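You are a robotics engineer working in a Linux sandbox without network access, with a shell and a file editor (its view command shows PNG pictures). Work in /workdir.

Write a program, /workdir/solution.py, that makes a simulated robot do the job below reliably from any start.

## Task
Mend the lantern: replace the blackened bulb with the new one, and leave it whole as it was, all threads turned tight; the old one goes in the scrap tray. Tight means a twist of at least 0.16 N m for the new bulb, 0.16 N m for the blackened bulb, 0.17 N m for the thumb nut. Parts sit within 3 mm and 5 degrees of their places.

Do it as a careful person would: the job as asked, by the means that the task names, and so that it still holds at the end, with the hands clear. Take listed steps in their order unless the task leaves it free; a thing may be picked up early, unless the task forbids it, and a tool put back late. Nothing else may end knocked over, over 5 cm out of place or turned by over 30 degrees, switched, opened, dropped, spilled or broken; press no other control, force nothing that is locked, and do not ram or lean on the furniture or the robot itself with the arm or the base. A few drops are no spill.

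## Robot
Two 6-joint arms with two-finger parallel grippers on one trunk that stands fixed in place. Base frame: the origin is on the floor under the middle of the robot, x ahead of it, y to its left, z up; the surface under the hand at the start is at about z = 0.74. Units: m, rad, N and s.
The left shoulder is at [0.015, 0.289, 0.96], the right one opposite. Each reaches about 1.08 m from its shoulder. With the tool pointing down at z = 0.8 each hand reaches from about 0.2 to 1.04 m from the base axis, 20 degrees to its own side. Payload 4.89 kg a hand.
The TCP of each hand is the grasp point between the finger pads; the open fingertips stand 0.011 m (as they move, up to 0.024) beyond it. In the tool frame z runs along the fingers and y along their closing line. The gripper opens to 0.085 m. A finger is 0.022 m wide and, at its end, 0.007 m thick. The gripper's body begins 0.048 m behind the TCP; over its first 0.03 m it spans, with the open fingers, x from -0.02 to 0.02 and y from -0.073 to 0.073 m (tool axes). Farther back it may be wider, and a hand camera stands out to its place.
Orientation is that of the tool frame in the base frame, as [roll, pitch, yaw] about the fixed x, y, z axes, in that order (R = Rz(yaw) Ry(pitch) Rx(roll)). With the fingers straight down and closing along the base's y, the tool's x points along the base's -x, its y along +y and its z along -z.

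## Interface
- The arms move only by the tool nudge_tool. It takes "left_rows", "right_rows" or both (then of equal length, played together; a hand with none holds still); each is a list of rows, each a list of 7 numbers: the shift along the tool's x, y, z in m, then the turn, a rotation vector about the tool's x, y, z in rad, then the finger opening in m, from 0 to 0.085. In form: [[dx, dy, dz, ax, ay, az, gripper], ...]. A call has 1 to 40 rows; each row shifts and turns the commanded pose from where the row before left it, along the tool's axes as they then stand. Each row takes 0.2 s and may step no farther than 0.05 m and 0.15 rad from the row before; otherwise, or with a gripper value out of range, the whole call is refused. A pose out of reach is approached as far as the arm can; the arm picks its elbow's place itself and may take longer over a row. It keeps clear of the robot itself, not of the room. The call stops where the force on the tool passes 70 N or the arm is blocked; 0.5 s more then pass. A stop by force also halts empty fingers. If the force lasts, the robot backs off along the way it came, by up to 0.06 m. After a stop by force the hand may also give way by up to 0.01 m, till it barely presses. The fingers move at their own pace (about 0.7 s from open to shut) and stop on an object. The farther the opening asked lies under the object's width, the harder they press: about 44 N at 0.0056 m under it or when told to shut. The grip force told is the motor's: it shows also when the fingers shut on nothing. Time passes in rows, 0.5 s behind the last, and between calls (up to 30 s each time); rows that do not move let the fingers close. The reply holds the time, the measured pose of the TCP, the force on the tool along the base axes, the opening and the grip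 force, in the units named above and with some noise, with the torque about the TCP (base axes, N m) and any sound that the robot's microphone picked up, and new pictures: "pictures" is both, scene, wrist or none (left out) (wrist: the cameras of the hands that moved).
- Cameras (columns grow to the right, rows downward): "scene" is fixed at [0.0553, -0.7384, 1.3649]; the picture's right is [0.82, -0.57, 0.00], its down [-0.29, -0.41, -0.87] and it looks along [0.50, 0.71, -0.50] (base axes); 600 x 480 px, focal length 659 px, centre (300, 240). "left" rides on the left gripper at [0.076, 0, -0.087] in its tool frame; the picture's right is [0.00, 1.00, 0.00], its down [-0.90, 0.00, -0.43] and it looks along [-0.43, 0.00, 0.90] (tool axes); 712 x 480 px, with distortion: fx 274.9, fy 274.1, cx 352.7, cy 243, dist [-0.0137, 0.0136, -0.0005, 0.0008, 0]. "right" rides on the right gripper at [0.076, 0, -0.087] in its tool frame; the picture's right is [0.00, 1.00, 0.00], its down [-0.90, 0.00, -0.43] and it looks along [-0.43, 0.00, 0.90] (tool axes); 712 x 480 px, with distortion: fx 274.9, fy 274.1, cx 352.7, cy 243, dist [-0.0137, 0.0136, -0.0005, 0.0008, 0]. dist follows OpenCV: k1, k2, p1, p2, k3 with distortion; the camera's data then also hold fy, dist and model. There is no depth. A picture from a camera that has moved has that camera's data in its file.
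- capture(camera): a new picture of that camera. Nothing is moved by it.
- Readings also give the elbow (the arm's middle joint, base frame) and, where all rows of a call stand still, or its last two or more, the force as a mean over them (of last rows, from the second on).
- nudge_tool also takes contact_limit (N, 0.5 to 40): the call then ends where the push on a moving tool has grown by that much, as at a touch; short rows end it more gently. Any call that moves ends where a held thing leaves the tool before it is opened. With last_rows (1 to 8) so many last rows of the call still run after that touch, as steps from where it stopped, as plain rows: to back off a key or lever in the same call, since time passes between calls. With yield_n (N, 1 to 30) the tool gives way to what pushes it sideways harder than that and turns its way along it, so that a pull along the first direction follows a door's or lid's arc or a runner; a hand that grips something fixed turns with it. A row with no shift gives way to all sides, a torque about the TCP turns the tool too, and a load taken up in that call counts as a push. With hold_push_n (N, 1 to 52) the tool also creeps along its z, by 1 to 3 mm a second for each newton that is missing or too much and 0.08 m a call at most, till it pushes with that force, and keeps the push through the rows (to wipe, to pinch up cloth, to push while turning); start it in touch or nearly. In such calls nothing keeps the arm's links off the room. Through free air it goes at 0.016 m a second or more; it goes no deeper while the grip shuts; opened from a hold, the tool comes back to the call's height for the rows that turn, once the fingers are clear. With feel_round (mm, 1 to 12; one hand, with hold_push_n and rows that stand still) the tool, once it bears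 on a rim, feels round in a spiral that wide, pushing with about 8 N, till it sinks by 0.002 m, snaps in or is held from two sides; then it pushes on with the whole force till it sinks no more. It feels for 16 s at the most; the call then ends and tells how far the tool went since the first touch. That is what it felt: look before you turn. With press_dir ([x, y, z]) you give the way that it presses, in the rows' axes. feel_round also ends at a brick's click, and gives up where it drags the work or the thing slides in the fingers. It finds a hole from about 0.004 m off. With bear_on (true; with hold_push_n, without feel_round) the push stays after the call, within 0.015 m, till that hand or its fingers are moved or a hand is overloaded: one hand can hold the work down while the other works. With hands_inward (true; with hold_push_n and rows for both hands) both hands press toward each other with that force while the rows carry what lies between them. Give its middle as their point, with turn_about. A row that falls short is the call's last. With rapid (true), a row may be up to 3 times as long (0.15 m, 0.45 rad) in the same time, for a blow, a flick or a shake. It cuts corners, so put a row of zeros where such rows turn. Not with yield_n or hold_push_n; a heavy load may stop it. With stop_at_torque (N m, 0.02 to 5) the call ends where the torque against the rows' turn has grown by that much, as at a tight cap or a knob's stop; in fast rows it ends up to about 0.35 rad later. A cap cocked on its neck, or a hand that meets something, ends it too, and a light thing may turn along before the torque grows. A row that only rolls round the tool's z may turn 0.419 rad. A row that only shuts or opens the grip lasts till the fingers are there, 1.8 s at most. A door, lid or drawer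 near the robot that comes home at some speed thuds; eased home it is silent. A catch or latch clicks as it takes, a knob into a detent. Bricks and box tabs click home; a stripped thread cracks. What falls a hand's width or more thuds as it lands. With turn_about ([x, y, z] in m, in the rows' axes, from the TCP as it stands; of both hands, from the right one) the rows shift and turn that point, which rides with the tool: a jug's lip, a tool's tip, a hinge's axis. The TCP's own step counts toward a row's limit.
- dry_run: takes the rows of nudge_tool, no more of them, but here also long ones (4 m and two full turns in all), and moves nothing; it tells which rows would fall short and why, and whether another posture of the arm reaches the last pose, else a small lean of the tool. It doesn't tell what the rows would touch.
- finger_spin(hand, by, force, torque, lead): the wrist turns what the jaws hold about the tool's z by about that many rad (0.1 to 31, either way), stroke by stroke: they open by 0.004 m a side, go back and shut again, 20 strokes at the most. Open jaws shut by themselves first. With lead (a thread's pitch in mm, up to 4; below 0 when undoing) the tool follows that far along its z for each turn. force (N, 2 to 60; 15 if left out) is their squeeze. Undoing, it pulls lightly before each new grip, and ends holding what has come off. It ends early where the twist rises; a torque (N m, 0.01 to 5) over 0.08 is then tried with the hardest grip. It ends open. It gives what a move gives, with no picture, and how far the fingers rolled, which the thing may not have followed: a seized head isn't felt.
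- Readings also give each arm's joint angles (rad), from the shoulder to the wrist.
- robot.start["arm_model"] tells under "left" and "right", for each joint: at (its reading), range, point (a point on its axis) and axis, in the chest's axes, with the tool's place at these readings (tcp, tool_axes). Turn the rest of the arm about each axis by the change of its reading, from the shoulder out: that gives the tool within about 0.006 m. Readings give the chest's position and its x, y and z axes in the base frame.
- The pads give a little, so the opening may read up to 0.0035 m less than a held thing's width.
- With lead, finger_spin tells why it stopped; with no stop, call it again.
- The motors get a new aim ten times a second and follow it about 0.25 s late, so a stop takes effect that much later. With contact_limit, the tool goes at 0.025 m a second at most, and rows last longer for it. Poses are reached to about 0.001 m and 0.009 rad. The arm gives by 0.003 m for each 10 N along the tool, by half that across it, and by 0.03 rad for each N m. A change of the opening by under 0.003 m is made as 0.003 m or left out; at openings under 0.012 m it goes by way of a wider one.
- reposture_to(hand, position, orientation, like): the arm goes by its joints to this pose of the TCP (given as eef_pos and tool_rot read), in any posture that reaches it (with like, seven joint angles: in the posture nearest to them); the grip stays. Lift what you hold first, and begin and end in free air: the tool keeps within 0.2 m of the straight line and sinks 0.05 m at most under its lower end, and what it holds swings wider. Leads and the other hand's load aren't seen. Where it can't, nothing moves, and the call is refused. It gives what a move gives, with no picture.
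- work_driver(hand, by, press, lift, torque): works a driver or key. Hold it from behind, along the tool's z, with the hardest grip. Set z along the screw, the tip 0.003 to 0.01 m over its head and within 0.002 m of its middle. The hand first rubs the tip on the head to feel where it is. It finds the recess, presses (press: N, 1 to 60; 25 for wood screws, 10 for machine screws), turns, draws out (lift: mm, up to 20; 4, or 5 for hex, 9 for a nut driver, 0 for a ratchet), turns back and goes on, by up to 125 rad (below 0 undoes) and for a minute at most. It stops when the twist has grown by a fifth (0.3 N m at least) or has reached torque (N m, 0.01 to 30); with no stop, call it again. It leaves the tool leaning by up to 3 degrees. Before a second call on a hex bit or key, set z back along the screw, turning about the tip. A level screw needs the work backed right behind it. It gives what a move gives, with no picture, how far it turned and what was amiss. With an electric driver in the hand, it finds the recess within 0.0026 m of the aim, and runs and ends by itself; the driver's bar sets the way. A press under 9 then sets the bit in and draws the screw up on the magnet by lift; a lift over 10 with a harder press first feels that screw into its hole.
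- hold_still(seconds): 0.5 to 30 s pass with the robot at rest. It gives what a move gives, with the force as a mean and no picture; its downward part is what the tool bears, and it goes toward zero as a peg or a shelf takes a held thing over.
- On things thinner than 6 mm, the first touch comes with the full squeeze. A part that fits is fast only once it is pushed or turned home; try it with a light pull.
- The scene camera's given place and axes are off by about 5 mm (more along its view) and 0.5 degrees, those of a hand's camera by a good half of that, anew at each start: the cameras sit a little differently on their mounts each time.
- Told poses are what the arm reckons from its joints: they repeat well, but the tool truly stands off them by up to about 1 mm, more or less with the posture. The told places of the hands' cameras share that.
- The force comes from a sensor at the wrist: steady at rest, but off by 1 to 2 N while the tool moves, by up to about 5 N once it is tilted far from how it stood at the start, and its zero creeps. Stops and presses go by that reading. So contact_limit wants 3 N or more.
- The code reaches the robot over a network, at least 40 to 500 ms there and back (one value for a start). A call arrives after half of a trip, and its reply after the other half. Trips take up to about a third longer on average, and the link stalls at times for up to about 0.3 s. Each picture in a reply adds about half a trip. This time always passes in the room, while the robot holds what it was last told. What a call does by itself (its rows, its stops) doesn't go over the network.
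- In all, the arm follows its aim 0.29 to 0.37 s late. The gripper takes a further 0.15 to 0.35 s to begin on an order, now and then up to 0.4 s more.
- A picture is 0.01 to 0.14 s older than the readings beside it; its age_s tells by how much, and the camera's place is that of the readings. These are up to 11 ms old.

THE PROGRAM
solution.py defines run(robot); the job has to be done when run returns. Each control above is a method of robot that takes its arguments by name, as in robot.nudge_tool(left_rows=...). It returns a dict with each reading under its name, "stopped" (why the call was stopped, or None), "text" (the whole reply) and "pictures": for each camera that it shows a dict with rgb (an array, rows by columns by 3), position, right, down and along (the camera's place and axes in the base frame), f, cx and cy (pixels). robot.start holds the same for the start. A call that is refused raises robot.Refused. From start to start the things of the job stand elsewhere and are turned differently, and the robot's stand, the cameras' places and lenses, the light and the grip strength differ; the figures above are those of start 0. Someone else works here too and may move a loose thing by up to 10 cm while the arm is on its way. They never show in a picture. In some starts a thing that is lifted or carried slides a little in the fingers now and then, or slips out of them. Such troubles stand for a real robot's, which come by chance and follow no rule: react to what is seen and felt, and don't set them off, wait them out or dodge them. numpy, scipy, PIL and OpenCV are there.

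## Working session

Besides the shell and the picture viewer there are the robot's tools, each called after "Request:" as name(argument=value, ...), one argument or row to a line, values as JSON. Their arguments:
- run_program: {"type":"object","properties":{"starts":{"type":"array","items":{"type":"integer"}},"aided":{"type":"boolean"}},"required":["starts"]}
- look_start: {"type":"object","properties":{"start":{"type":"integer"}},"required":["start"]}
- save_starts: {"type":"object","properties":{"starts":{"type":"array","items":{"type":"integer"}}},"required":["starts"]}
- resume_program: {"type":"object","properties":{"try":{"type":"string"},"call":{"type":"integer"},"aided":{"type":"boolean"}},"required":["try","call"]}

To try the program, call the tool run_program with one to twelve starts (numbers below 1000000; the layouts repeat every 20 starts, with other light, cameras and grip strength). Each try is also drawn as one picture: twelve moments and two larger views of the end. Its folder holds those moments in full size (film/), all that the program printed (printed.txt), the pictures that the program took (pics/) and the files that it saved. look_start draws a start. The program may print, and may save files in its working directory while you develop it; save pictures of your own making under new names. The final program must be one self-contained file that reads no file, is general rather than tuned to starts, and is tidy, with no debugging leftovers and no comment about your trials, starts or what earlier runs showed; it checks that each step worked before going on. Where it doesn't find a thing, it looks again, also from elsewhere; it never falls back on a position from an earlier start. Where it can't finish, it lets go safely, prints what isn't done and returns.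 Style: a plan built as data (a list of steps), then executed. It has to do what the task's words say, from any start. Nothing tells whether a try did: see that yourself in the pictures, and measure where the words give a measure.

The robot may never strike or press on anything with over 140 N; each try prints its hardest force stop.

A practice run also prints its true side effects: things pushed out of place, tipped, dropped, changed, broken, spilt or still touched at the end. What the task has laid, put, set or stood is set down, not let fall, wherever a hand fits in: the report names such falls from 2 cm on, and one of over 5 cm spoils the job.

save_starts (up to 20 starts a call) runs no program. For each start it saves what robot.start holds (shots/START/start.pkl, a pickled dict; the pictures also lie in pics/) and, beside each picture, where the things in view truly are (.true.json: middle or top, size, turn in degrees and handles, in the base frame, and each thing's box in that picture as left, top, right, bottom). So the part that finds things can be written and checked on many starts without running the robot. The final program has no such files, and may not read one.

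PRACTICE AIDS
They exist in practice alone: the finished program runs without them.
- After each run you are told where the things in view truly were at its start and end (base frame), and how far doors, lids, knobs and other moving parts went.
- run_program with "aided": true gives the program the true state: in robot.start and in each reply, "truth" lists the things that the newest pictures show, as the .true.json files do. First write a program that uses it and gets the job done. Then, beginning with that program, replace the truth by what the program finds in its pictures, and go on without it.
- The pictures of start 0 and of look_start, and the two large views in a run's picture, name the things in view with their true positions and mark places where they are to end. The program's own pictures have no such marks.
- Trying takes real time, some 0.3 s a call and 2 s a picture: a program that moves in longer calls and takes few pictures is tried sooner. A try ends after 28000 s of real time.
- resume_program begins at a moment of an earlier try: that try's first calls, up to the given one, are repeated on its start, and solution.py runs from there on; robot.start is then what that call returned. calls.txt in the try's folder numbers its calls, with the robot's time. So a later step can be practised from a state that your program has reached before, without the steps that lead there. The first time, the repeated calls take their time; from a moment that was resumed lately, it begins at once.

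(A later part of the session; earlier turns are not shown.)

View /workdir/dev/m_scene0.png

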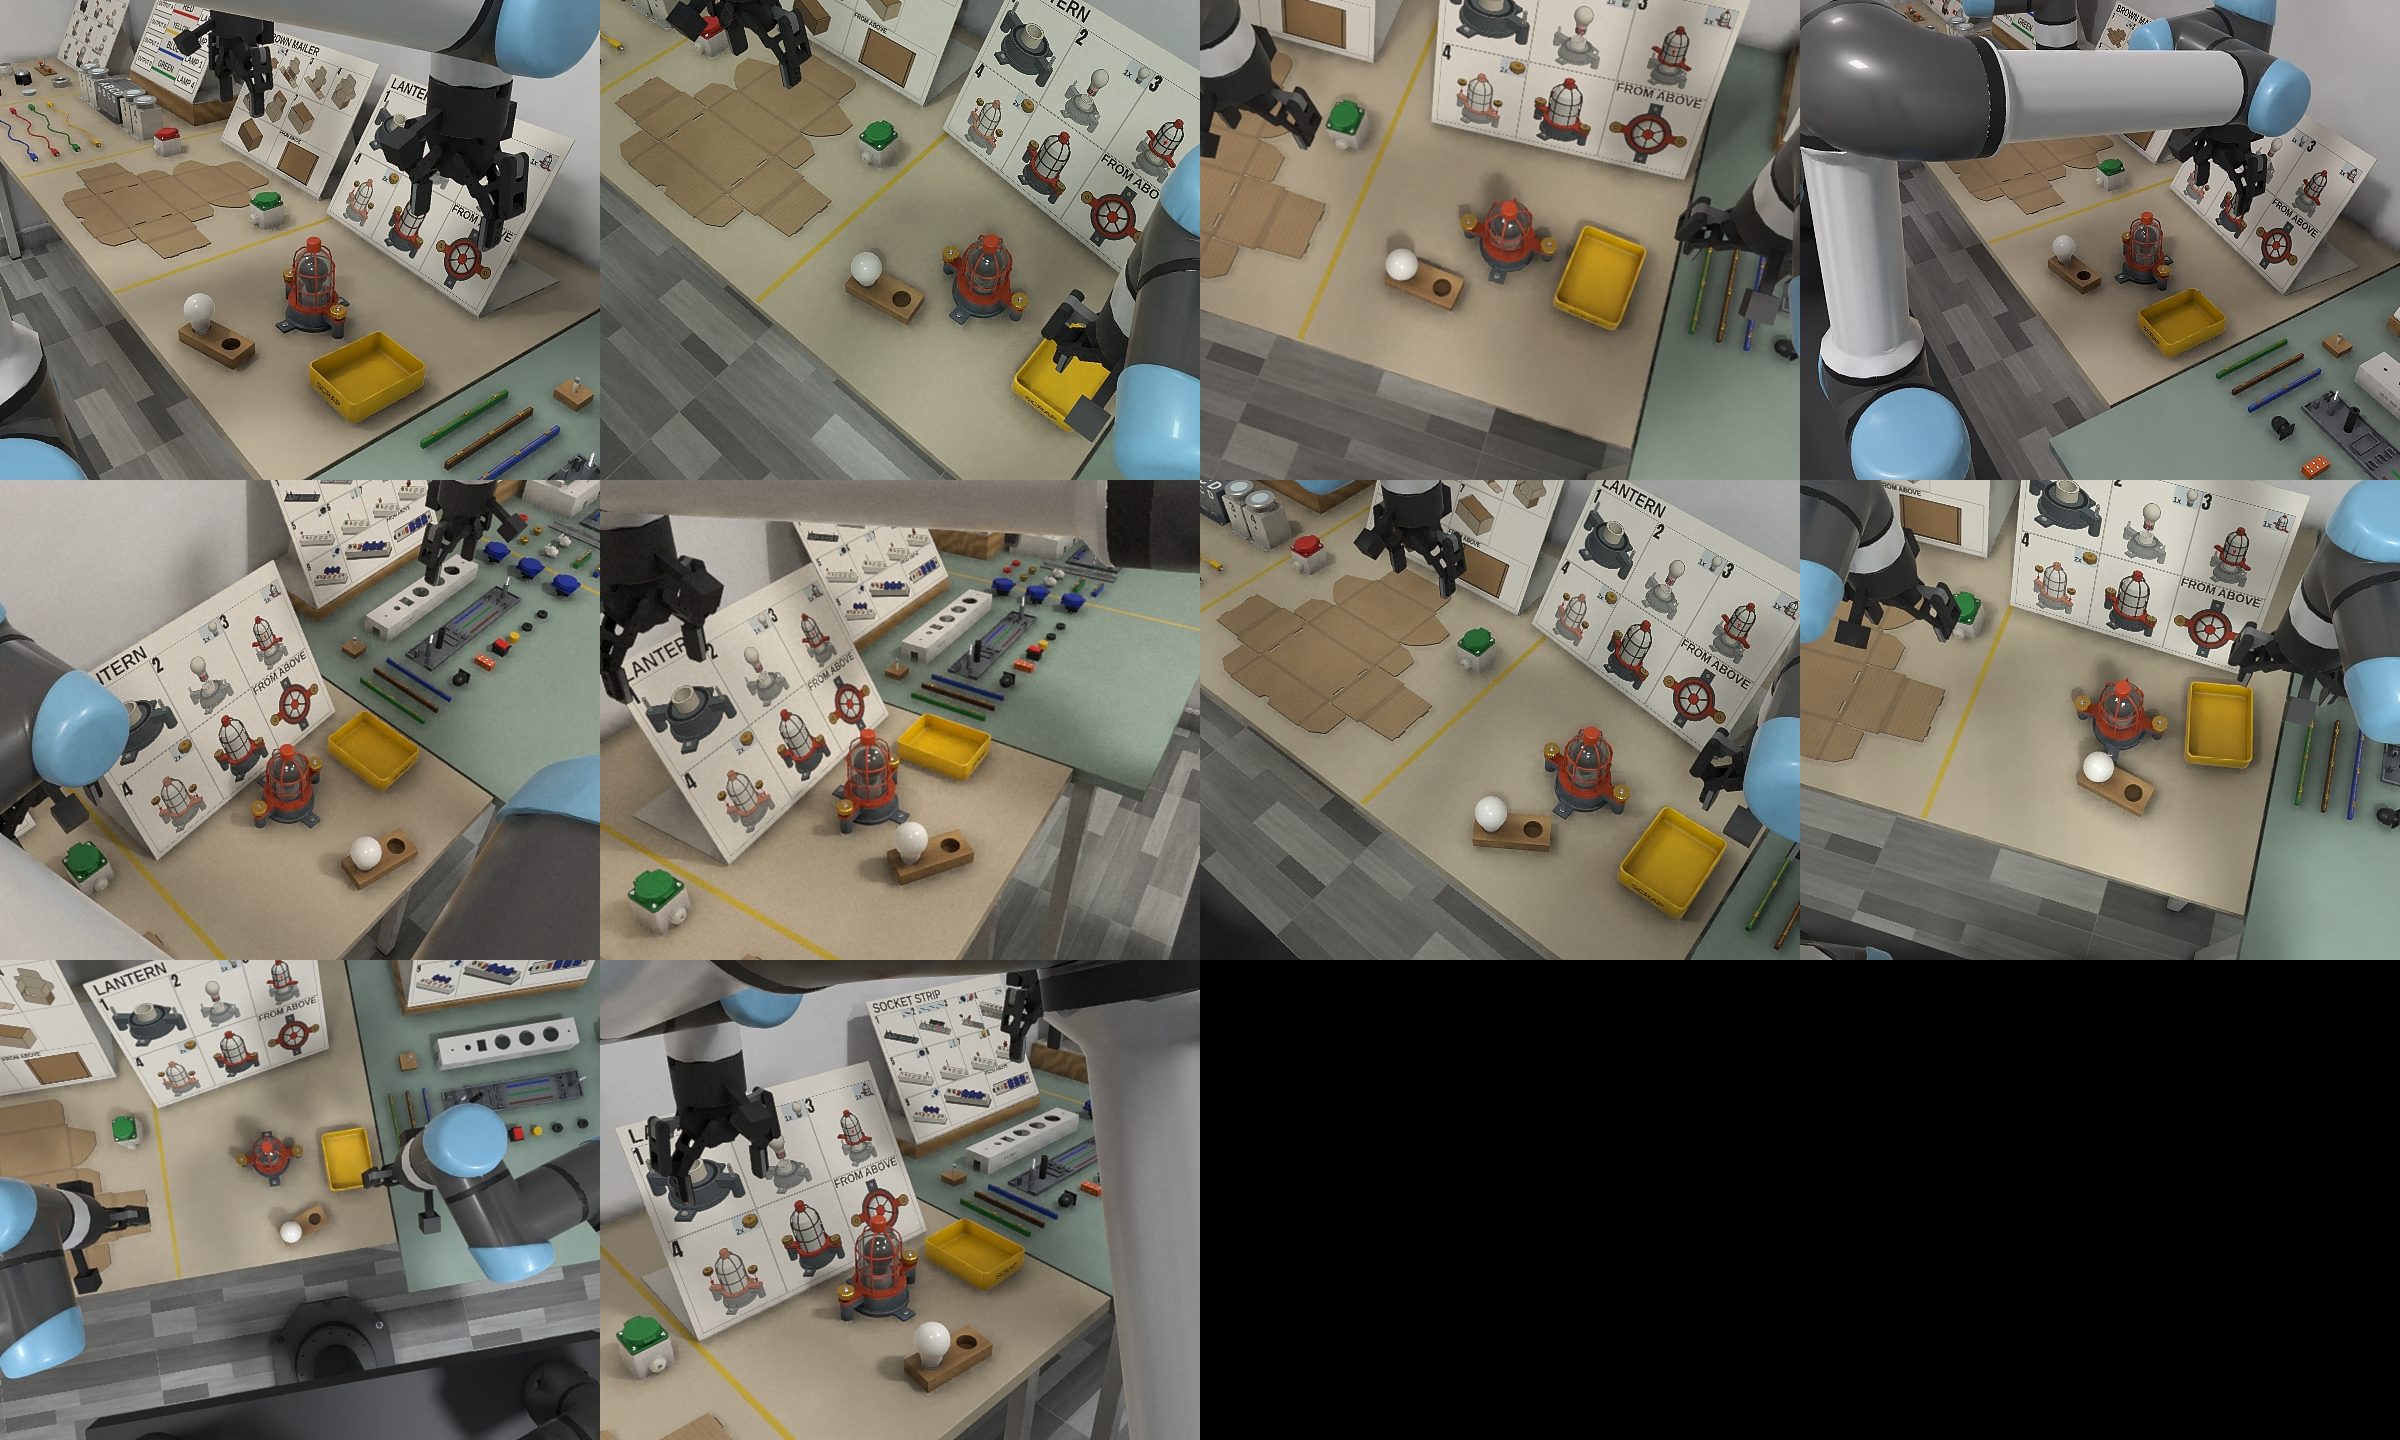

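View /workdir/dev/m_scene1.png

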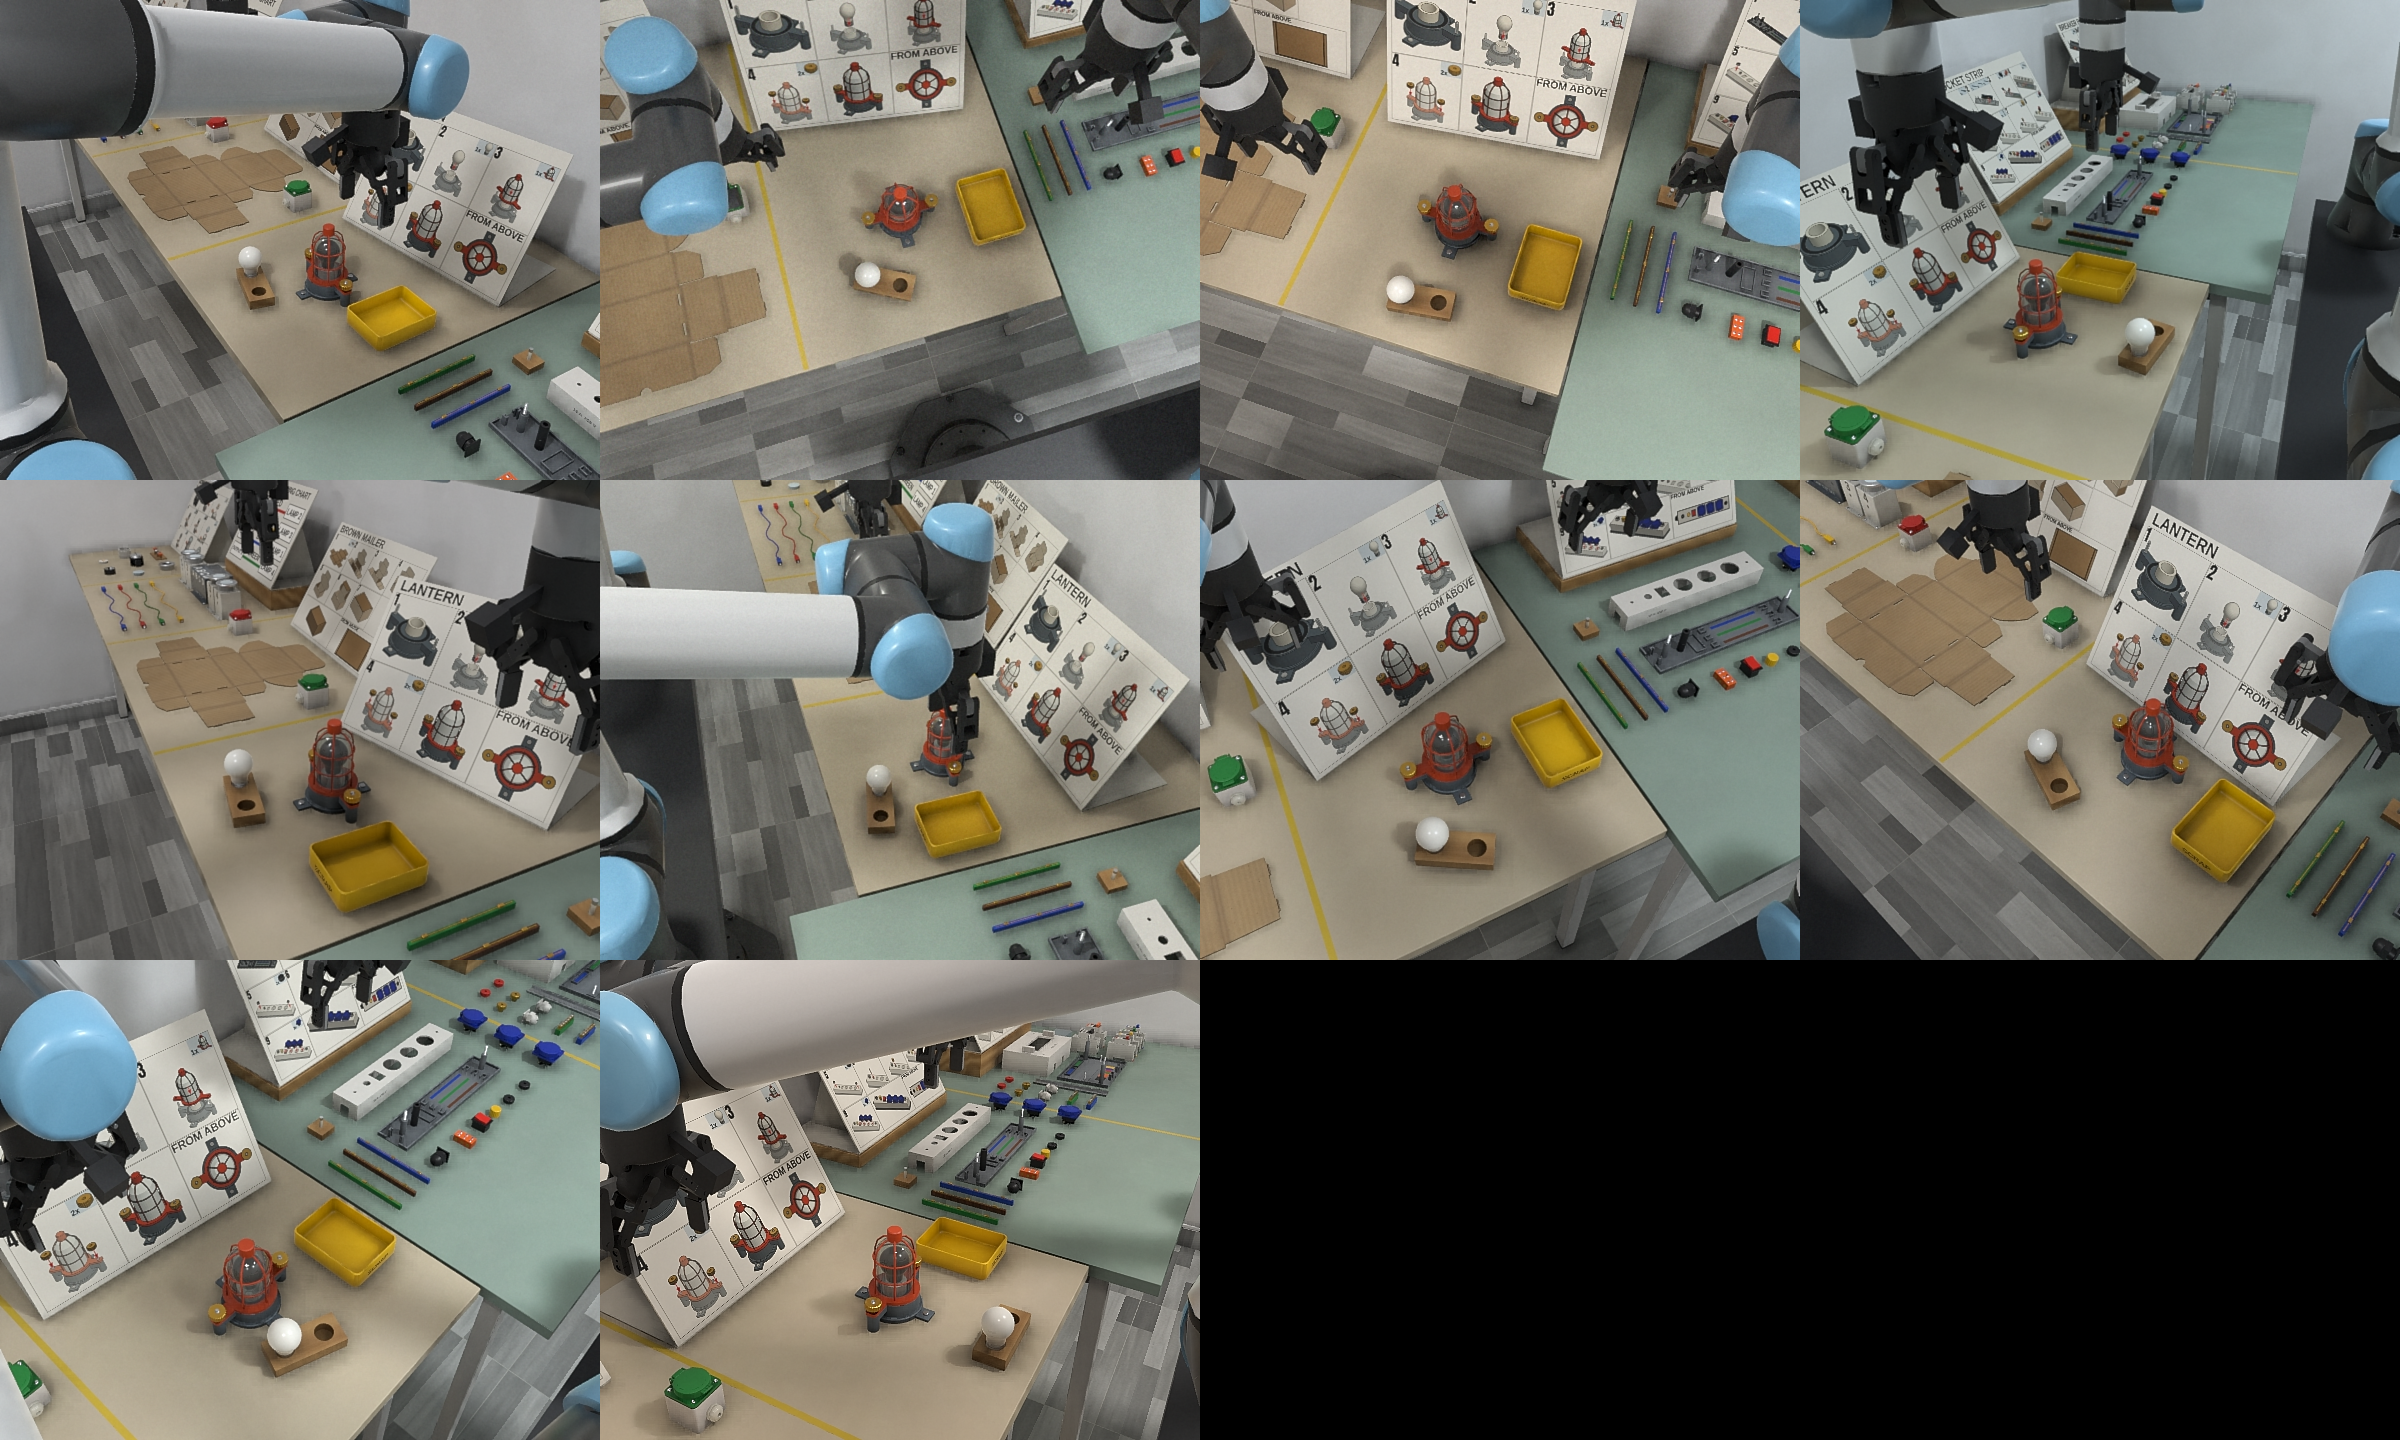

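```bash
cd /workdir; cat > dev/lib0.py <<'EOF'
import numpy as np, math, pickle
from scipy.spatial.transform import Rotation as Rot
DOWN = np.array([[-1.,0,0],[0,1,0],[0,0,-1]])
def down(yaw=0., pitch=0.):
    return Rot.from_euler('z',yaw).as_matrix() @ Rot.from_euler('y',pitch).as_matrix() @ DOWN
class Arm:
    def __init__(s, robot, side):
        s.robot=robot; s.side=side; s.r=robot.start; s.grip=0.085
    @property
    def p(s): return np.array(s.r[s.side+'_eef_pos'])
    @property
    def R(s): return Rot.from_euler('xyz',s.r[s.side+'_tool_rot']).as_matrix()
    def show(s,tag=''):
        r=s.r;k=s.side
        print(f"{tag} t={r['time']:.1f} p={r[k+'_eef_pos']} rot={r[k+'_tool_rot']} F={r[k+'_force']} M={r[k+'_moment']} w={r[k+'_grip_width']} gf={r[k+'_grasp_force']} stop={r['stopped']}")
    def rows(s,p,R,grip,step=0.04,turn=0.14):
        p0,R0=s.p,s.R
        rv=Rot.from_matrix(R0.T@R).as_rotvec()
        n=max(1,math.ceil(np.linalg.norm(p-p0)/step),math.ceil(np.linalg.norm(rv)/turn))
        out=[];Rk=R0
        for i in range(n):
            out.append([*(Rk.T@(p-p0)/n),*(rv/n),grip]); Rk=Rk@Rot.from_rotvec(rv/n).as_matrix()
        return [[float(v) for v in r] for r in out]
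    def nudge(s,rows,pictures=None,**kw):
        for i in range(0,len(rows),40):
            a={s.side+'_rows':rows[i:i+40]}
            if pictures and i+40>=len(rows): a['pictures']=pictures
            else: a['pictures']='none'
            s.r=s.robot.nudge_tool(**a,**kw)
            if s.r['stopped']: break
        return s.r
    def go(s,p=None,R=None,grip=None,step=0.04,turn=0.14,settle=1,**kw):
        p=s.p if p is None else np.array(p,float); R=s.R if R is None else R
        if grip is not None: s.grip=grip
        rows=s.rows(p,R,s.grip,step,turn)+[[0,0,0,0,0,0,s.grip]]*settle
        return s.nudge(rows,**kw)
    def setgrip(s,g,**kw):
        s.grip=g
        return s.nudge([[0,0,0,0,0,0,g]],**kw)
def truth(r,name):
    return [t for t in r['truth'] if t['name']==name and 'centre' in t]
EOF
cat > dev/e1.py <<'EOF'
def run(robot):
    print(robot.start.keys())
    L=np.array(truth(robot.start,'caged glass')[0]['centre']); L[2]=0
    a=Arm(robot,'left')
    b=Arm(robot,'right')
    b.go([0.45,-0.45,1.1]); b.show()
    a.r=b.r
    def view(cam,target,yaw):
        pass
    a.go(L+[0,0,1.0],down(),pictures='wrist'); a.show(); print(a.r['text']); print(a.r.keys())
    a.go(L+[0.076,0,0.95],down(),pictures='wrist'); a.show()
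    a.go(L+[0,0,0.92],down(),pictures='wrist'); a.show()
    a.go(L+[0.0,0.0,1.0],down(0,-0.7),pictures='wrist'); a.show()
    a.go(L+[0.0,0.062,0.95],down(-np.pi/2),pictures='wrist'); a.show(); print(a.r['left_joint angles'])
    a.go(L+[0.0,0.062,0.85],down(-np.pi/2),pictures='both'); a.show()
    a.go(L+[0.0,0.062,0.81],down(-np.pi/2),grip=0.045,pictures='both',contact_limit=5); a.show()
    a.go(L+[0.0,0.12,0.81],down(-np.pi/2),grip=0.085,pictures='both',contact_limit=5); a.show()
    a.go(L+[0.0,0.12,0.95],down(-np.pi/2)); a.show()
    a.go(L+[0.0,0.0,0.95],down(0)); a.show()
    a.go(L+[0.0,-0.062,0.95],down(np.pi/2),pictures='wrist'); a.show(); print(a.r['left_joint angles'])
    a.go(L+[0.0,-0.062,0.85],down(np.pi/2),pictures='both'); a.show(); print(a.r['text'])
EOF
cat dev/lib0.py dev/e1.py > solution.py
```

```text
(no output)
```

Request:
run_program(
  starts=[0],
  aided=true,
)

```text
start 0: the program ran to its end; ended at 36 s after 13 calls; force stops 0; side effects: none; picture: runs/002_start0/film.png
truly, at the start (base frame, m): caged glass middle [0.563, -0.06, 0.824], turned -90.0 degrees; new bulb middle [0.392, -0.011, 0.781], turned -73.0 degrees; thumb nut middle [0.563, 0.002, 0.782], turned -90.0 degrees; thumb nut middle [0.563, -0.122, 0.782], turned -90.0 degrees; blackened bulb middle [0.563, -0.06, 0.807], turned -90.0 degrees; scrap tray top [0.528, -0.23, 0.744], turned 90.0 degrees; green bus bar middle [0.588, -0.355, 0.747], turned 0.0 degrees; brown bus bar middle [0.588, -0.395, 0.747], turned 0.0 degrees; socket lid middle [0.672, 0.245, 0.794], turned to -0.0 degrees (shut 0.0, open 115.0); scrap tray middle [0.528, -0.23, 0.757], turned -90.0 degrees; blue bus bar middle [0.588, -0.435, 0.747], turned 0.0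 degrees; strip gland middle [0.528, -0.487, 0.752], turned -180.0 degrees; green sample socket middle [0.668, 0.245, 0.768], turned -90.0 degrees; brown mailer right inner wall middle [0.493, 0.267, 0.741], turned to 0.0 degrees (shut 90.0, open 0.0); cartridge fuse middle [0.733, -0.41, 0.76], turned -90.0 degrees; fuse block middle [0.733, -0.41, 0.747], turned -90.0 degrees
truly, at the end (base frame, m): caged glass middle [0.563, -0.06, 0.824], turned -90.0 degrees; new bulb middle [0.392, -0.011, 0.781], turned -73.0 degrees; thumb nut middle [0.563, 0.002, 0.782], turned -90.0 degrees; thumb nut middle [0.563, -0.122, 0.782], turned -90.0 degrees; blackened bulb middle [0.563, -0.06, 0.807], turned -90.0 degrees; scrap tray top [0.528, -0.23, 0.744], turned 90.0 degrees; scrap tray middle [0.528, -0.23, 0.757], turned -90.0 degrees; bulb holder middle [0.401, -0.039, 0.75], turned -73.0 degrees; green bus bar middle [0.588, -0.355, 0.747], turned 0.0 degrees; brown bus bar middle [0.588, -0.395, 0.747], turned 0.0 degrees; lantern leaflet middle [0.873, -0.012, 0.873], turned -93.0 degrees; blue bus bar middle [0.588, -0.435, 0.747], turned 0.0 degrees; cartridge fuse middle [0.733, -0.41, 0.76], turned -90.0 degrees; fuse block middle [0.733, -0.41, 0.747], turned -90.0 degrees; strip gland middle [0.528, -0.487, 0.752], turned -180.0 degrees; terminal block middle [0.523, -0.565, 0.747], turned -90.0 degrees
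truly, parts that move: socket lid turns from 0 (shut) to 115 (open) degrees: -0 at the start, -0 to -0 on the way, -0 at the end; brown mailer right inner wall turns from 90 (shut) to 0 (open) degrees: 0 at the start, 0 to 0 on the way, 0 at the end; brown mailer right wall top turns from 90 (shut) to 0 (open) degrees: 0 at the start, 0 to 0 on the way, 0 at the end; brown mailer right outer wall turns from 90 (shut) to 0 (open) degrees: -0 at the start, -0 to -0 on the way, -0 at the end; brown mailer right back ear turns from 90 (shut) to 0 (open) degrees: 0 at the start, 0 to 0 on the way, 0 at the end; brown mailer right lid wing turns from 90 (shut) to 0 (open) degrees: 0 at the start, 0 to 0 on the way, 0 at the end; brown mailer right front ear turns from 90 (shut) to 0 (open) degrees: -0 at the start, -0 to -0 on the way, -0 at the end
 'right_tool_rot', 'right_force', 'right_moment', 'right_grip_width', 'right_grasp_force', 'right_joint angles', 'right_elbow', "left joints allow a turn about the tool's z of", 'chest position', 'chest axes', 'truth', 'pictures'])
 t=6.1 p=[0.6393, -0.0596, 0.9507] rot=[-3.141, -0.002, 3.142] F=[0.3, 0.2, 0.6] M=[-0.02, 0.03, 0.0] w=0.0851 gf=0.0 stop=None
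 t=8.1 p=[0.5636, -0.0597, 0.9197] rot=[-3.141, 0.0, 3.142] F=[0.9, 0.2, 0.0] M=[-0.04, 0.13, 0.01] w=0.0851 gf=0.1 stop=None
 t=10.8 p=[0.5629, -0.0608, 0.9995] rot=[3.14, 0.698, 3.136] F=[1.9, -0.1, -1.3] M=[0.04, 0.08, 0.05] w=0.0851 gf=0.0 stop=None
 t=14.9 p=[0.5624, 0.0022, 0.9502] rot=[3.141, -0.002, 1.573] F=[0.3, -0.2, 0.1] M=[0.02, 0.04, 0.01] w=0.0851 gf=0.1 stop=None
[0.487, 0.435, 0.0, 1.539, 1.974, 1.573, -1.082]
 t=17.0 p=[0.5632, 0.0015, 0.8499] rot=[3.14, -0.002, 1.573] F=[0.2, 0.1, 0.5] M=[-0.01, 0.03, 0.04] w=0.0851 gf=0.1 stop=None
 t=20.2 p=[0.5629, 0.0019, 0.8103] rot=[3.14, 0.0, 1.573] F=[0.5, -0.1, 0.1] M=[0.03, 0.07, 0.03] w=0.0453 gf=0.1 stop=None
 t=24.1 p=[0.5637, 0.0606, 0.8098] rot=[3.14, 0.0, 1.573] F=[0.3, -0.2, 0.3] M=[0.05, 0.03, 0.02] w=0.0851 gf=0.1 stop=None
 t=26.5 p=[0.5634, 0.0603, 0.9501] rot=[-3.142, -0.002, 1.564] F=[0.4, -0.2, -0.4] M=[0.02, 0.04, 0.01] w=0.0851 gf=0.1 stop=None
 t=30.1 p=[0.5631, -0.0599, 0.9503] rot=[-3.14, -0.002, -3.14] F=[0.2, 0.9, -0.2] M=[-0.11, 0.03, 0.01] w=0.0851 gf=0.1 stop=None
 t=33.8 p=[0.5625, -0.1231, 0.9504] rot=[3.138, -0.002, -1.574] F=[0.2, 0.8, -0.1] M=[-0.12, 0.03, 0.0] w=0.0851 gf=0.0 stop=None
[0.641, 0.634, 0.0, 1.222, 1.854, 1.567, 2.208]
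 t=35.9 p=[0.5635, -0.1215, 0.8503] rot=[3.14, -0.004, -1.567] F=[0.3, 0.1, 0.2] M=[-0.01, 0.04, 0.01] w=0.0851 gf=0.1 stop=None
time: 35.9
left_eef_pos: [0.5635, -0.1215, 0.8503]
left_tool_rot: [3.14, -0.004, -1.567]
left_force: [0.3, 0.1, 0.2]
left_moment: [-0.01, 0.04, 0.01]
left_grip_width: 0.0851
left_grasp_force: 0.1
left_joint angles: [0.639, 0.726, 0.0, 1.339, 2.065, 1.567, 2.213]
left_elbow: [0.2819, 0.2461, 1.2781]
right_eef_pos: [0.45, -0.45, 1.0999]
right_tool_rot: [-3.142, 0.0, 3.141]
right_force: [-0.6, 0.0, -0.1]
right_moment: [0.01, -0.1, 0.02]
right_grip_width: 0.0851
right_grasp_force: 0.0
right_joint angles: [-0.428, -0.295, 0.0, 1.93, 1.634, 1.571, -0.428]
right_elbow: [-0.0502, -0.362, 1.3671]
left joints allow a turn about the tool's z of: [5.236, -0.698]
chest position: [-0.0, 0.0002, 0.96]
chest axes: [[1.0, 0.0, 0.0001], [0.0, 1.0, 0.0], [-0.0001, 0.0, 1.0]]
```

```bash
cd /workdir; ls runs/002_start0 runs/002_start0/pics; cat runs/002_start0/calls.txt | cut -c1-200; cat > dev/mont.py <<'EOF'
import sys
from PIL import Image
# mont.py out cols scale files...
out,cols,scale=sys.argv[1],int(sys.argv[2]),float(sys.argv[3])
ims=[]
for f in sys.argv[4:]:
    if '@' in f:
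        f,c=f.split('@'); im=Image.open(f).convert('RGB').crop(tuple(int(v) for v in c.split(',')))
    else: im=Image.open(f).convert('RGB')
    ims.append(im.resize((int(im.width*scale),int(im.height*scale)),Image.LANCZOS))
w=max(i.width for i in ims);h=max(i.height for i in ims)
M=Image.new('RGB',(w*cols,h*((len(ims)+cols-1)//cols)))
for i,im in enumerate(ims): M.paste(im,((i%cols)*w,(i//cols)*h))
M.save(out)
EOF
python3 dev/mont.py dev/v.png 3 1 $(ls runs/002_start0/pics/*left.png | tail -9)
```

```text
runs/002_start0:
calls.txt
film
film.png
pics
printed.txt
solution.py

runs/002_start0/pics:
000_left.json
000_left.png
000_right.json
000_right.png
000_scene.json
000_scene.png
002_left.json
002_left.png
003_left.json
003_left.png
005_left.json
005_left.png
006_left.json
006_left.png
007_left.json
007_left.png
009_left.json
009_left.png
009_scene.json
009_scene.png
010_left.json
010_left.png
010_scene.json
010_scene.png
011_left.json
011_left.png
011_scene.json
011_scene.png
015_left.json
015_left.png
016_left.json
016_left.png
016_scene.json
016_scene.png
1 1.9 s nudge_tool
2 4.1 s nudge_tool
3 6.1 s nudge_tool
4 8.1 s nudge_tool
5 10.8 s nudge_tool
6 14.9 s nudge_tool
7 17.0 s nudge_tool
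8 20.2 s nudge_tool
9 24.1 s nudge_tool
10 26.5 s nudge_tool
11 30.1 s nudge_tool
12 33.8 s nudge_tool
13 35.9 s nudge_tool
```

View /workdir/dev/v.png

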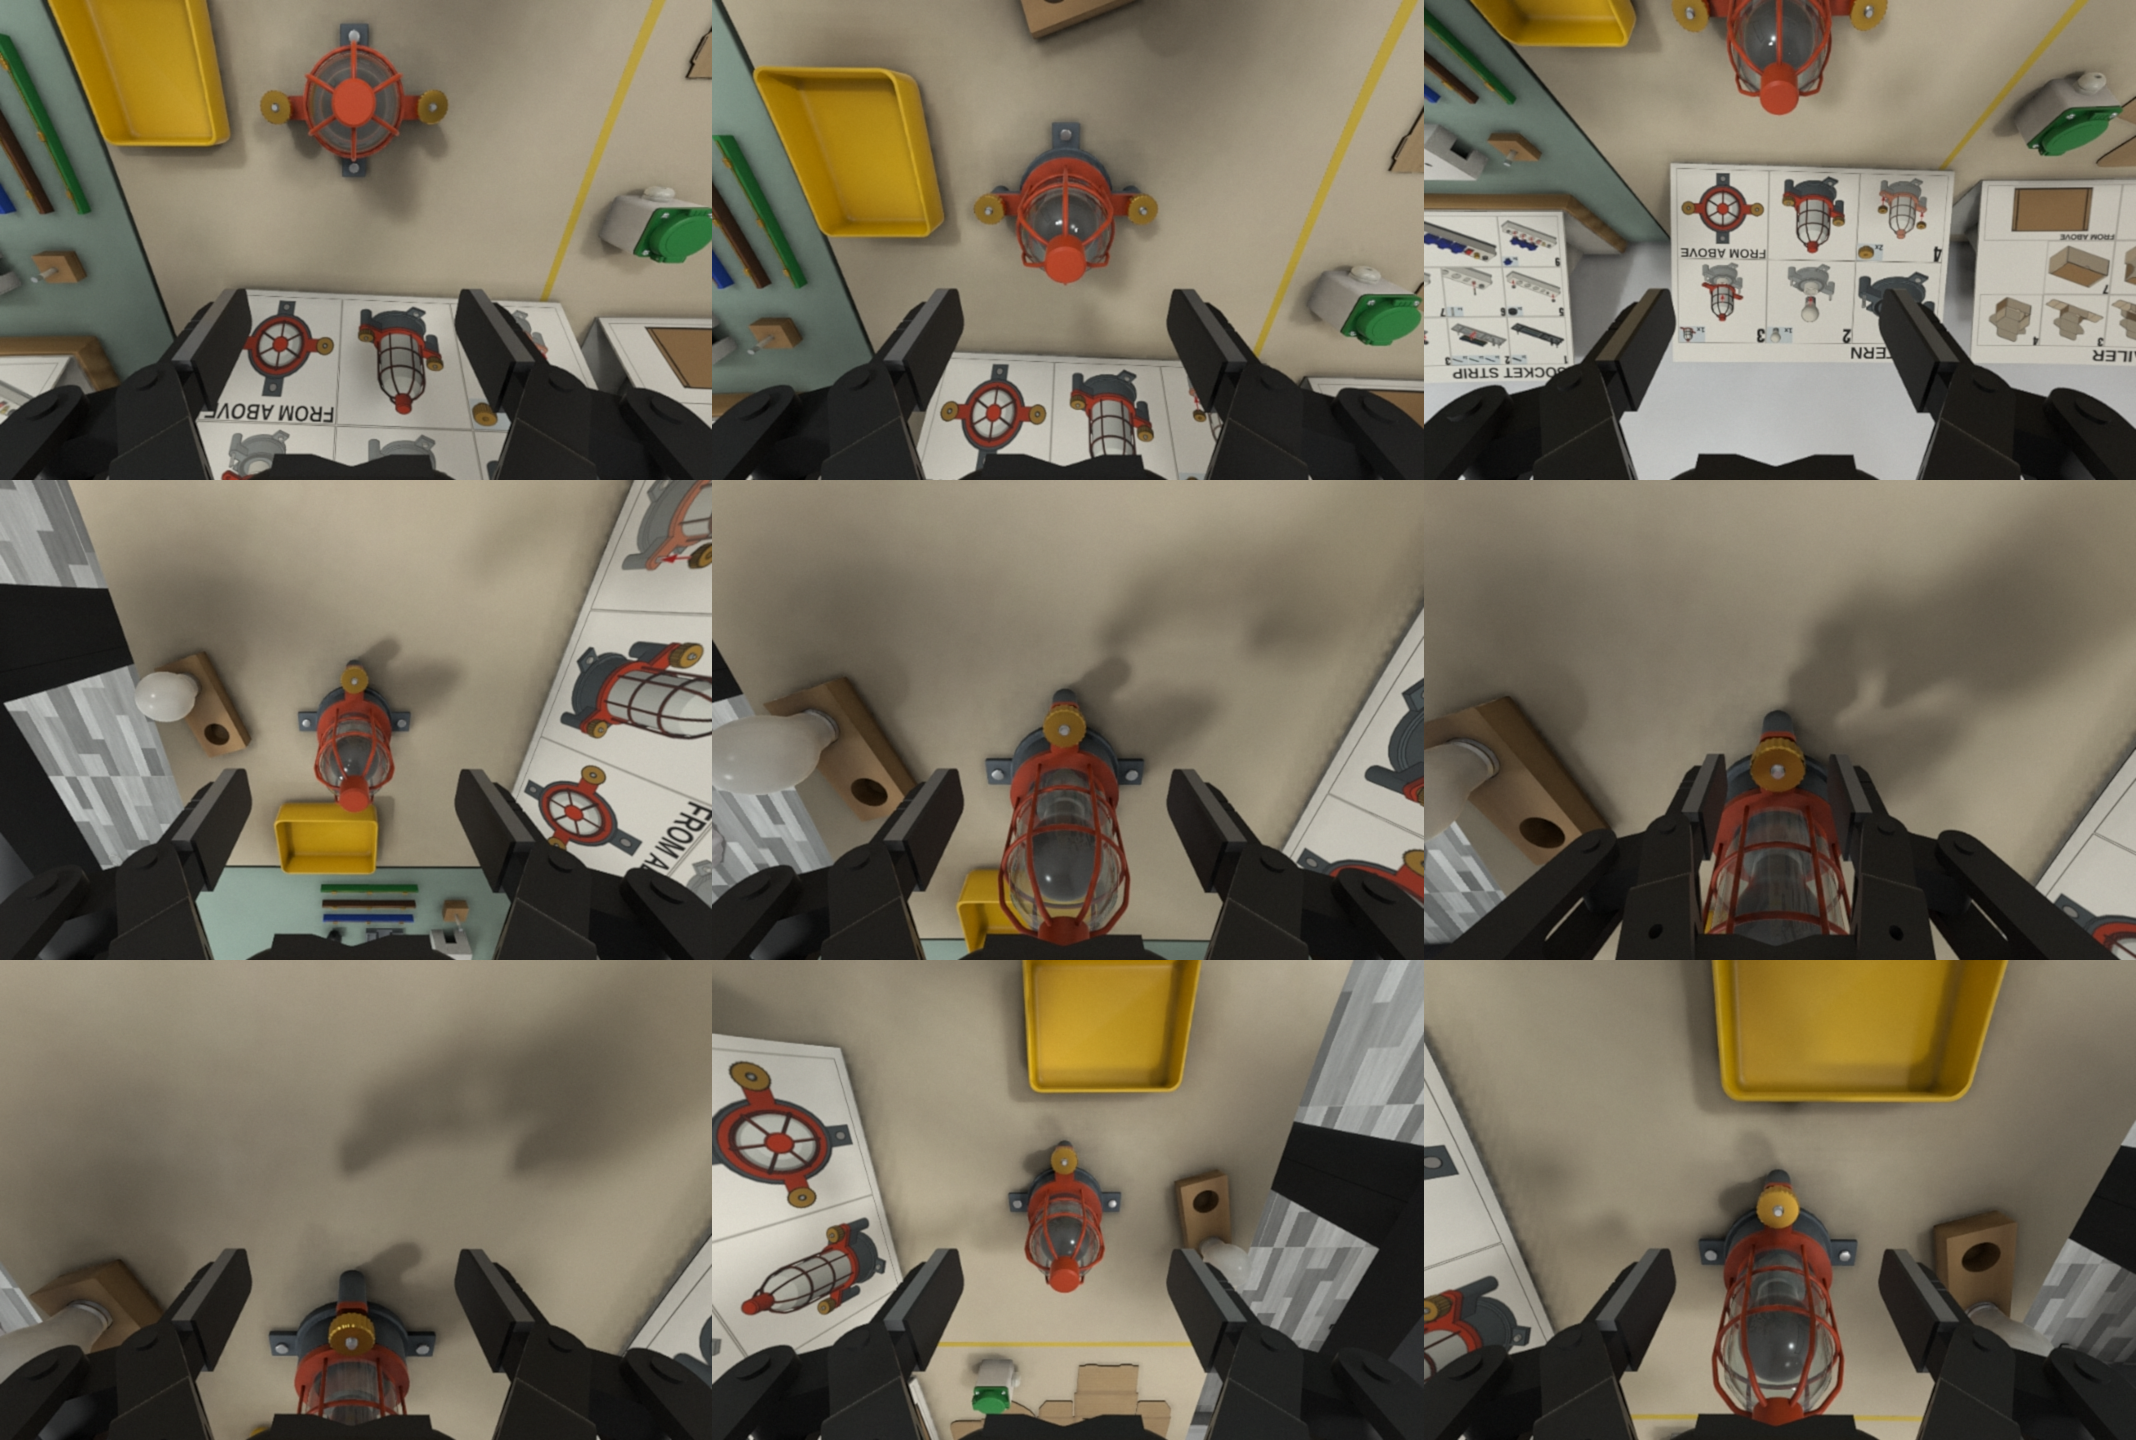

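```bash
cd /workdir; cat > dev/e2.py <<'EOF'
def run(robot):
    L=np.array(truth(robot.start,'caged glass')[0]['centre']); L[2]=0
    a=Arm(robot,'left')
    def nuts():
        print('   ',[(t['centre'],t['yaw'],t['tilt']) for t in truth(a.r,'thumb nut')])
    a.go(L+[0.0,0.062,0.95],down(-np.pi/2),grip=0.04); a.show()
    a.go(L+[0.0,0.062,0.82],down(-np.pi/2)); a.show()
    a.go(L+[0.0,0.062,0.797],down(-np.pi/2),contact_limit=5,pictures='both'); a.show(); nuts()
    # room to turn
    for sg in (1,-1):
        a.go(None,down(-np.pi/2+sg*1.2),turn=0.03,contact_limit=4,pictures='both'); a.show('turn')
        a.go(L+[0.0,0.062,0.797],down(-np.pi/2)); a.show()
    a.setgrip(0.021,pictures='wrist'); a.show('grip')
    a.setgrip(0.0,pictures='wrist'); a.show('grip')
    for k in range(6):
        a.nudge([[0,0,0,0,0,-0.05,0.0]]+[[0,0,0,0,0,0,0.0]]*2); a.show('undo'); nuts()
    a.setgrip(0.033,pictures='wrist'); a.show('open'); nuts()
    a.go(L+[0.0,0.062,0.797],down(-np.pi/2)); a.show()
    a.r=robot.finger_spin(hand='left',by=-0.5,force=20); a.show('spin'); print(a.r['text']); nuts()
    a.r=robot.finger_spin(hand='left',by=-3,force=20,lead=-1.5); a.show('spin'); print(a.r['text']); nuts()
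    a.r=robot.capture(camera='left'); nuts(); print(a.r['text'])
EOF
cat dev/lib0.py dev/e2.py > solution.py
```

```text
(no output)
```

Request:
run_program(
  starts=[0],
  aided=true,
)

```text
start 0: the program ran to its end; ended at 88 s after 20 calls; force stops 0; side effects: none; picture: runs/003_start0/film.png
truly, at the start (base frame, m): caged glass middle [0.563, -0.06, 0.824], turned -90.0 degrees; new bulb middle [0.392, -0.011, 0.781], turned -73.0 degrees; thumb nut middle [0.563, 0.002, 0.782], turned -90.0 degrees; thumb nut middle [0.563, -0.122, 0.782], turned -90.0 degrees; blackened bulb middle [0.563, -0.06, 0.807], turned -90.0 degrees; scrap tray top [0.528, -0.23, 0.744], turned 90.0 degrees; green bus bar middle [0.588, -0.355, 0.747], turned 0.0 degrees; brown bus bar middle [0.588, -0.395, 0.747], turned 0.0 degrees; socket lid middle [0.672, 0.245, 0.794], turned to -0.0 degrees (shut 0.0, open 115.0); scrap tray middle [0.528, -0.23, 0.757], turned -90.0 degrees; blue bus bar middle [0.588, -0.435, 0.747], turned 0.0 degrees; strip gland middle [0.528, -0.487, 0.752], turned -180.0 degrees; green sample socket middle [0.668, 0.245, 0.768], turned -90.0 degrees; brown mailer right inner wall middle [0.493, 0.267, 0.741], turned to 0.0 degrees (shut 90.0, open 0.0); cartridge fuse middle [0.733, -0.41, 0.76], turned -90.0 degrees; fuse block middle [0.733, -0.41, 0.747], turned -90.0 degrees
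truly, at the end (base frame, m): caged glass middle [0.563, -0.06, 0.824], turned -90.0 degrees; new bulb middle [0.392, -0.011, 0.781], turned -73.0 degrees; thumb nut middle [0.563, 0.002, 0.782], turned 21.0 degrees; thumb nut middle [0.563, -0.122, 0.782], turned -90.0 degrees; blackened bulb middle [0.563, -0.06, 0.807], turned -90.0 degrees; scrap tray top [0.528, -0.23, 0.744], turned 90.0 degrees; bulb holder middle [0.401, -0.039, 0.75], turned -73.0 degrees; scrap tray middle [0.528, -0.23, 0.757], turned -90.0 degrees; brown mailer right inner wall middle [0.493, 0.267, 0.741], turned to 0.0 degrees (shut 90.0, open 0.0); green sample socket middle [0.668, 0.245, 0.768], turned -90.0 degrees; brown mailer right wall top middle [0.493, 0.304, 0.741], turned to 0.0 degrees (shut 90.0, open 0.0); green bus bar middle [0.588, -0.355, 0.747], turned 0.0 degrees; brown bus bar middle [0.588, -0.395, 0.747], turned 0.0 degrees; blue bus bar middle [0.588, -0.435, 0.747], turned 0.0 degrees; strip gland middle [0.528, -0.487, 0.752], turned -180.0 degrees; lantern leaflet middle [0.873, -0.012, 0.873], turned -93.0 degrees
truly, parts that move: socket lid turns from 0 (shut) to 115 (open) degrees: -0 at the start, -0 to -0 on the way, -0 at the end; brown mailer right inner wall turns from 90 (shut) to 0 (open) degrees: 0 at the start, 0 to 0 on the way, 0 at the end; brown mailer right wall top turns from 90 (shut) to 0 (open) degrees: 0 at the start, 0 to 0 on the way, 0 at the end
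782], -90.0, 0)]
open t=41.5 p=[0.5632, 0.0017, 0.7971] rot=[3.14, 0.0, 1.868] F=[0.1, 0.8, -0.2] M=[-0.1, 0.01, 0.02] w=0.0324 gf=0.1 stop=None
    [([0.563, 0.002, 0.782], -73.0, 0), ([0.563, -0.122, 0.782], -90.0, 0)]
 t=43.5 p=[0.5627, 0.002, 0.7972] rot=[3.14, 0.0, 1.575] F=[0.3, 0.1, -0.2] M=[0.0, 0.02, 0.0] w=0.0324 gf=0.1 stop=None
spin t=56.5 p=[0.5631, 0.0015, 0.7989] rot=[-3.135, 0.007, 1.574] F=[0.1, 0.1, -0.3] M=[-0.04, 0.02, 0.0] w=0.0368 gf=0.0 stop=None
time: 56.5
left_eef_pos: [0.5631, 0.0015, 0.7989]
left_tool_rot: [-3.135, 0.007, 1.574]
left_force: [0.1, 0.1, -0.3]
left_mean force: [0.1, 0.3, -0.28]
left_moment: [-0.04, 0.02, 0.0]
left_grip_width: 0.0368
left_grasp_force: 0.0
left_joint angles: [0.483, 0.628, 0.0, 1.676, 2.3, 1.562, -1.084]
left_elbow: [0.2779, 0.297, 1.304]
right_eef_pos: [0.5331, -0.3398, 1.0403]
right_tool_rot: [-3.142, 0.0, 3.141]
right_force: [0.5, 0.0, -0.2]
right_mean force: [0.34, 0.09, -0.35]
right_moment: [-0.01, 0.07, 0.02]
right_grip_width: 0.0851
right_grasp_force: 0.1
right_joint angles: [-0.115, -0.042, 0.0, 1.876, 1.836, 1.571, -0.115]
right_elbow: [0.0431, -0.411, 1.3849]
chest position: [-0.0, 0.0002, 0.96]
chest axes: [[1.0, 0.0, 0.0], [0.0, 1.0, 0.0], [0.0, 0.0, 1.0]]
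fingers rolled: -0.489
strokes: 1
    [([0.563, 0.002, 0.782], -47.0, 0), ([0.563, -0.122, 0.782], -90.0, 0)]
spin t=87.0 p=[0.5386, 0.0138, 0.7974] rot=[-3.114, 0.063, 2.915] F=[0.3, 0.4, -0.3] M=[-0.06, 0.04, 0.01] w=0.0 gf=35.5 stop=the grip shut on nothing
time: 87.0
left_eef_pos: [0.5386, 0.0138, 0.7974]
left_tool_rot: [-3.114, 0.063, 2.915]
left_force: [0.3, 0.4, -0.3]
left_mean force: [0.35, 0.38, -0.32]
left_moment: [-0.06, 0.04, 0.01]
left_grip_width: 0.0
left_grasp_force: 35.5
left_joint angles: [0.483, 0.567, 0.0, 1.822, 2.457, 1.559, 0.258]
left_elbow: [0.2589, 0.307, 1.3179]
right_eef_pos: [0.5331, -0.3398, 1.0403]
right_tool_rot: [-3.142, 0.0, 3.141]
right_force: [-0.2, 1.0, 0.1]
right_mean force: [0.02, 0.75, 0.08]
right_moment: [-0.14, -0.04, 0.01]
right_grip_width: 0.0851
right_grasp_force: 0.1
right_joint angles: [-0.115, -0.042, 0.0, 1.876, 1.836, 1.571, -0.115]
right_elbow: [0.0431, -0.411, 1.3849]
chest position: [-0.0, 0.0002, 0.96]
chest axes: [[1.0, 0.0, 0.0], [0.0, 1.0, 0.0], [0.0, 0.0, 1.0]]
fingers rolled: -1.588
strokes: 2
stopped: the grip shut on nothing
    [([0.563, 0.002, 0.782], 21.0, 0), ([0.563, -0.122, 0.782], -90.0, 0)]
    [([0.563, 0.002, 0.782], 21.0, 0), ([0.563, -0.122, 0.782], -90.0, 0)]
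taken
```

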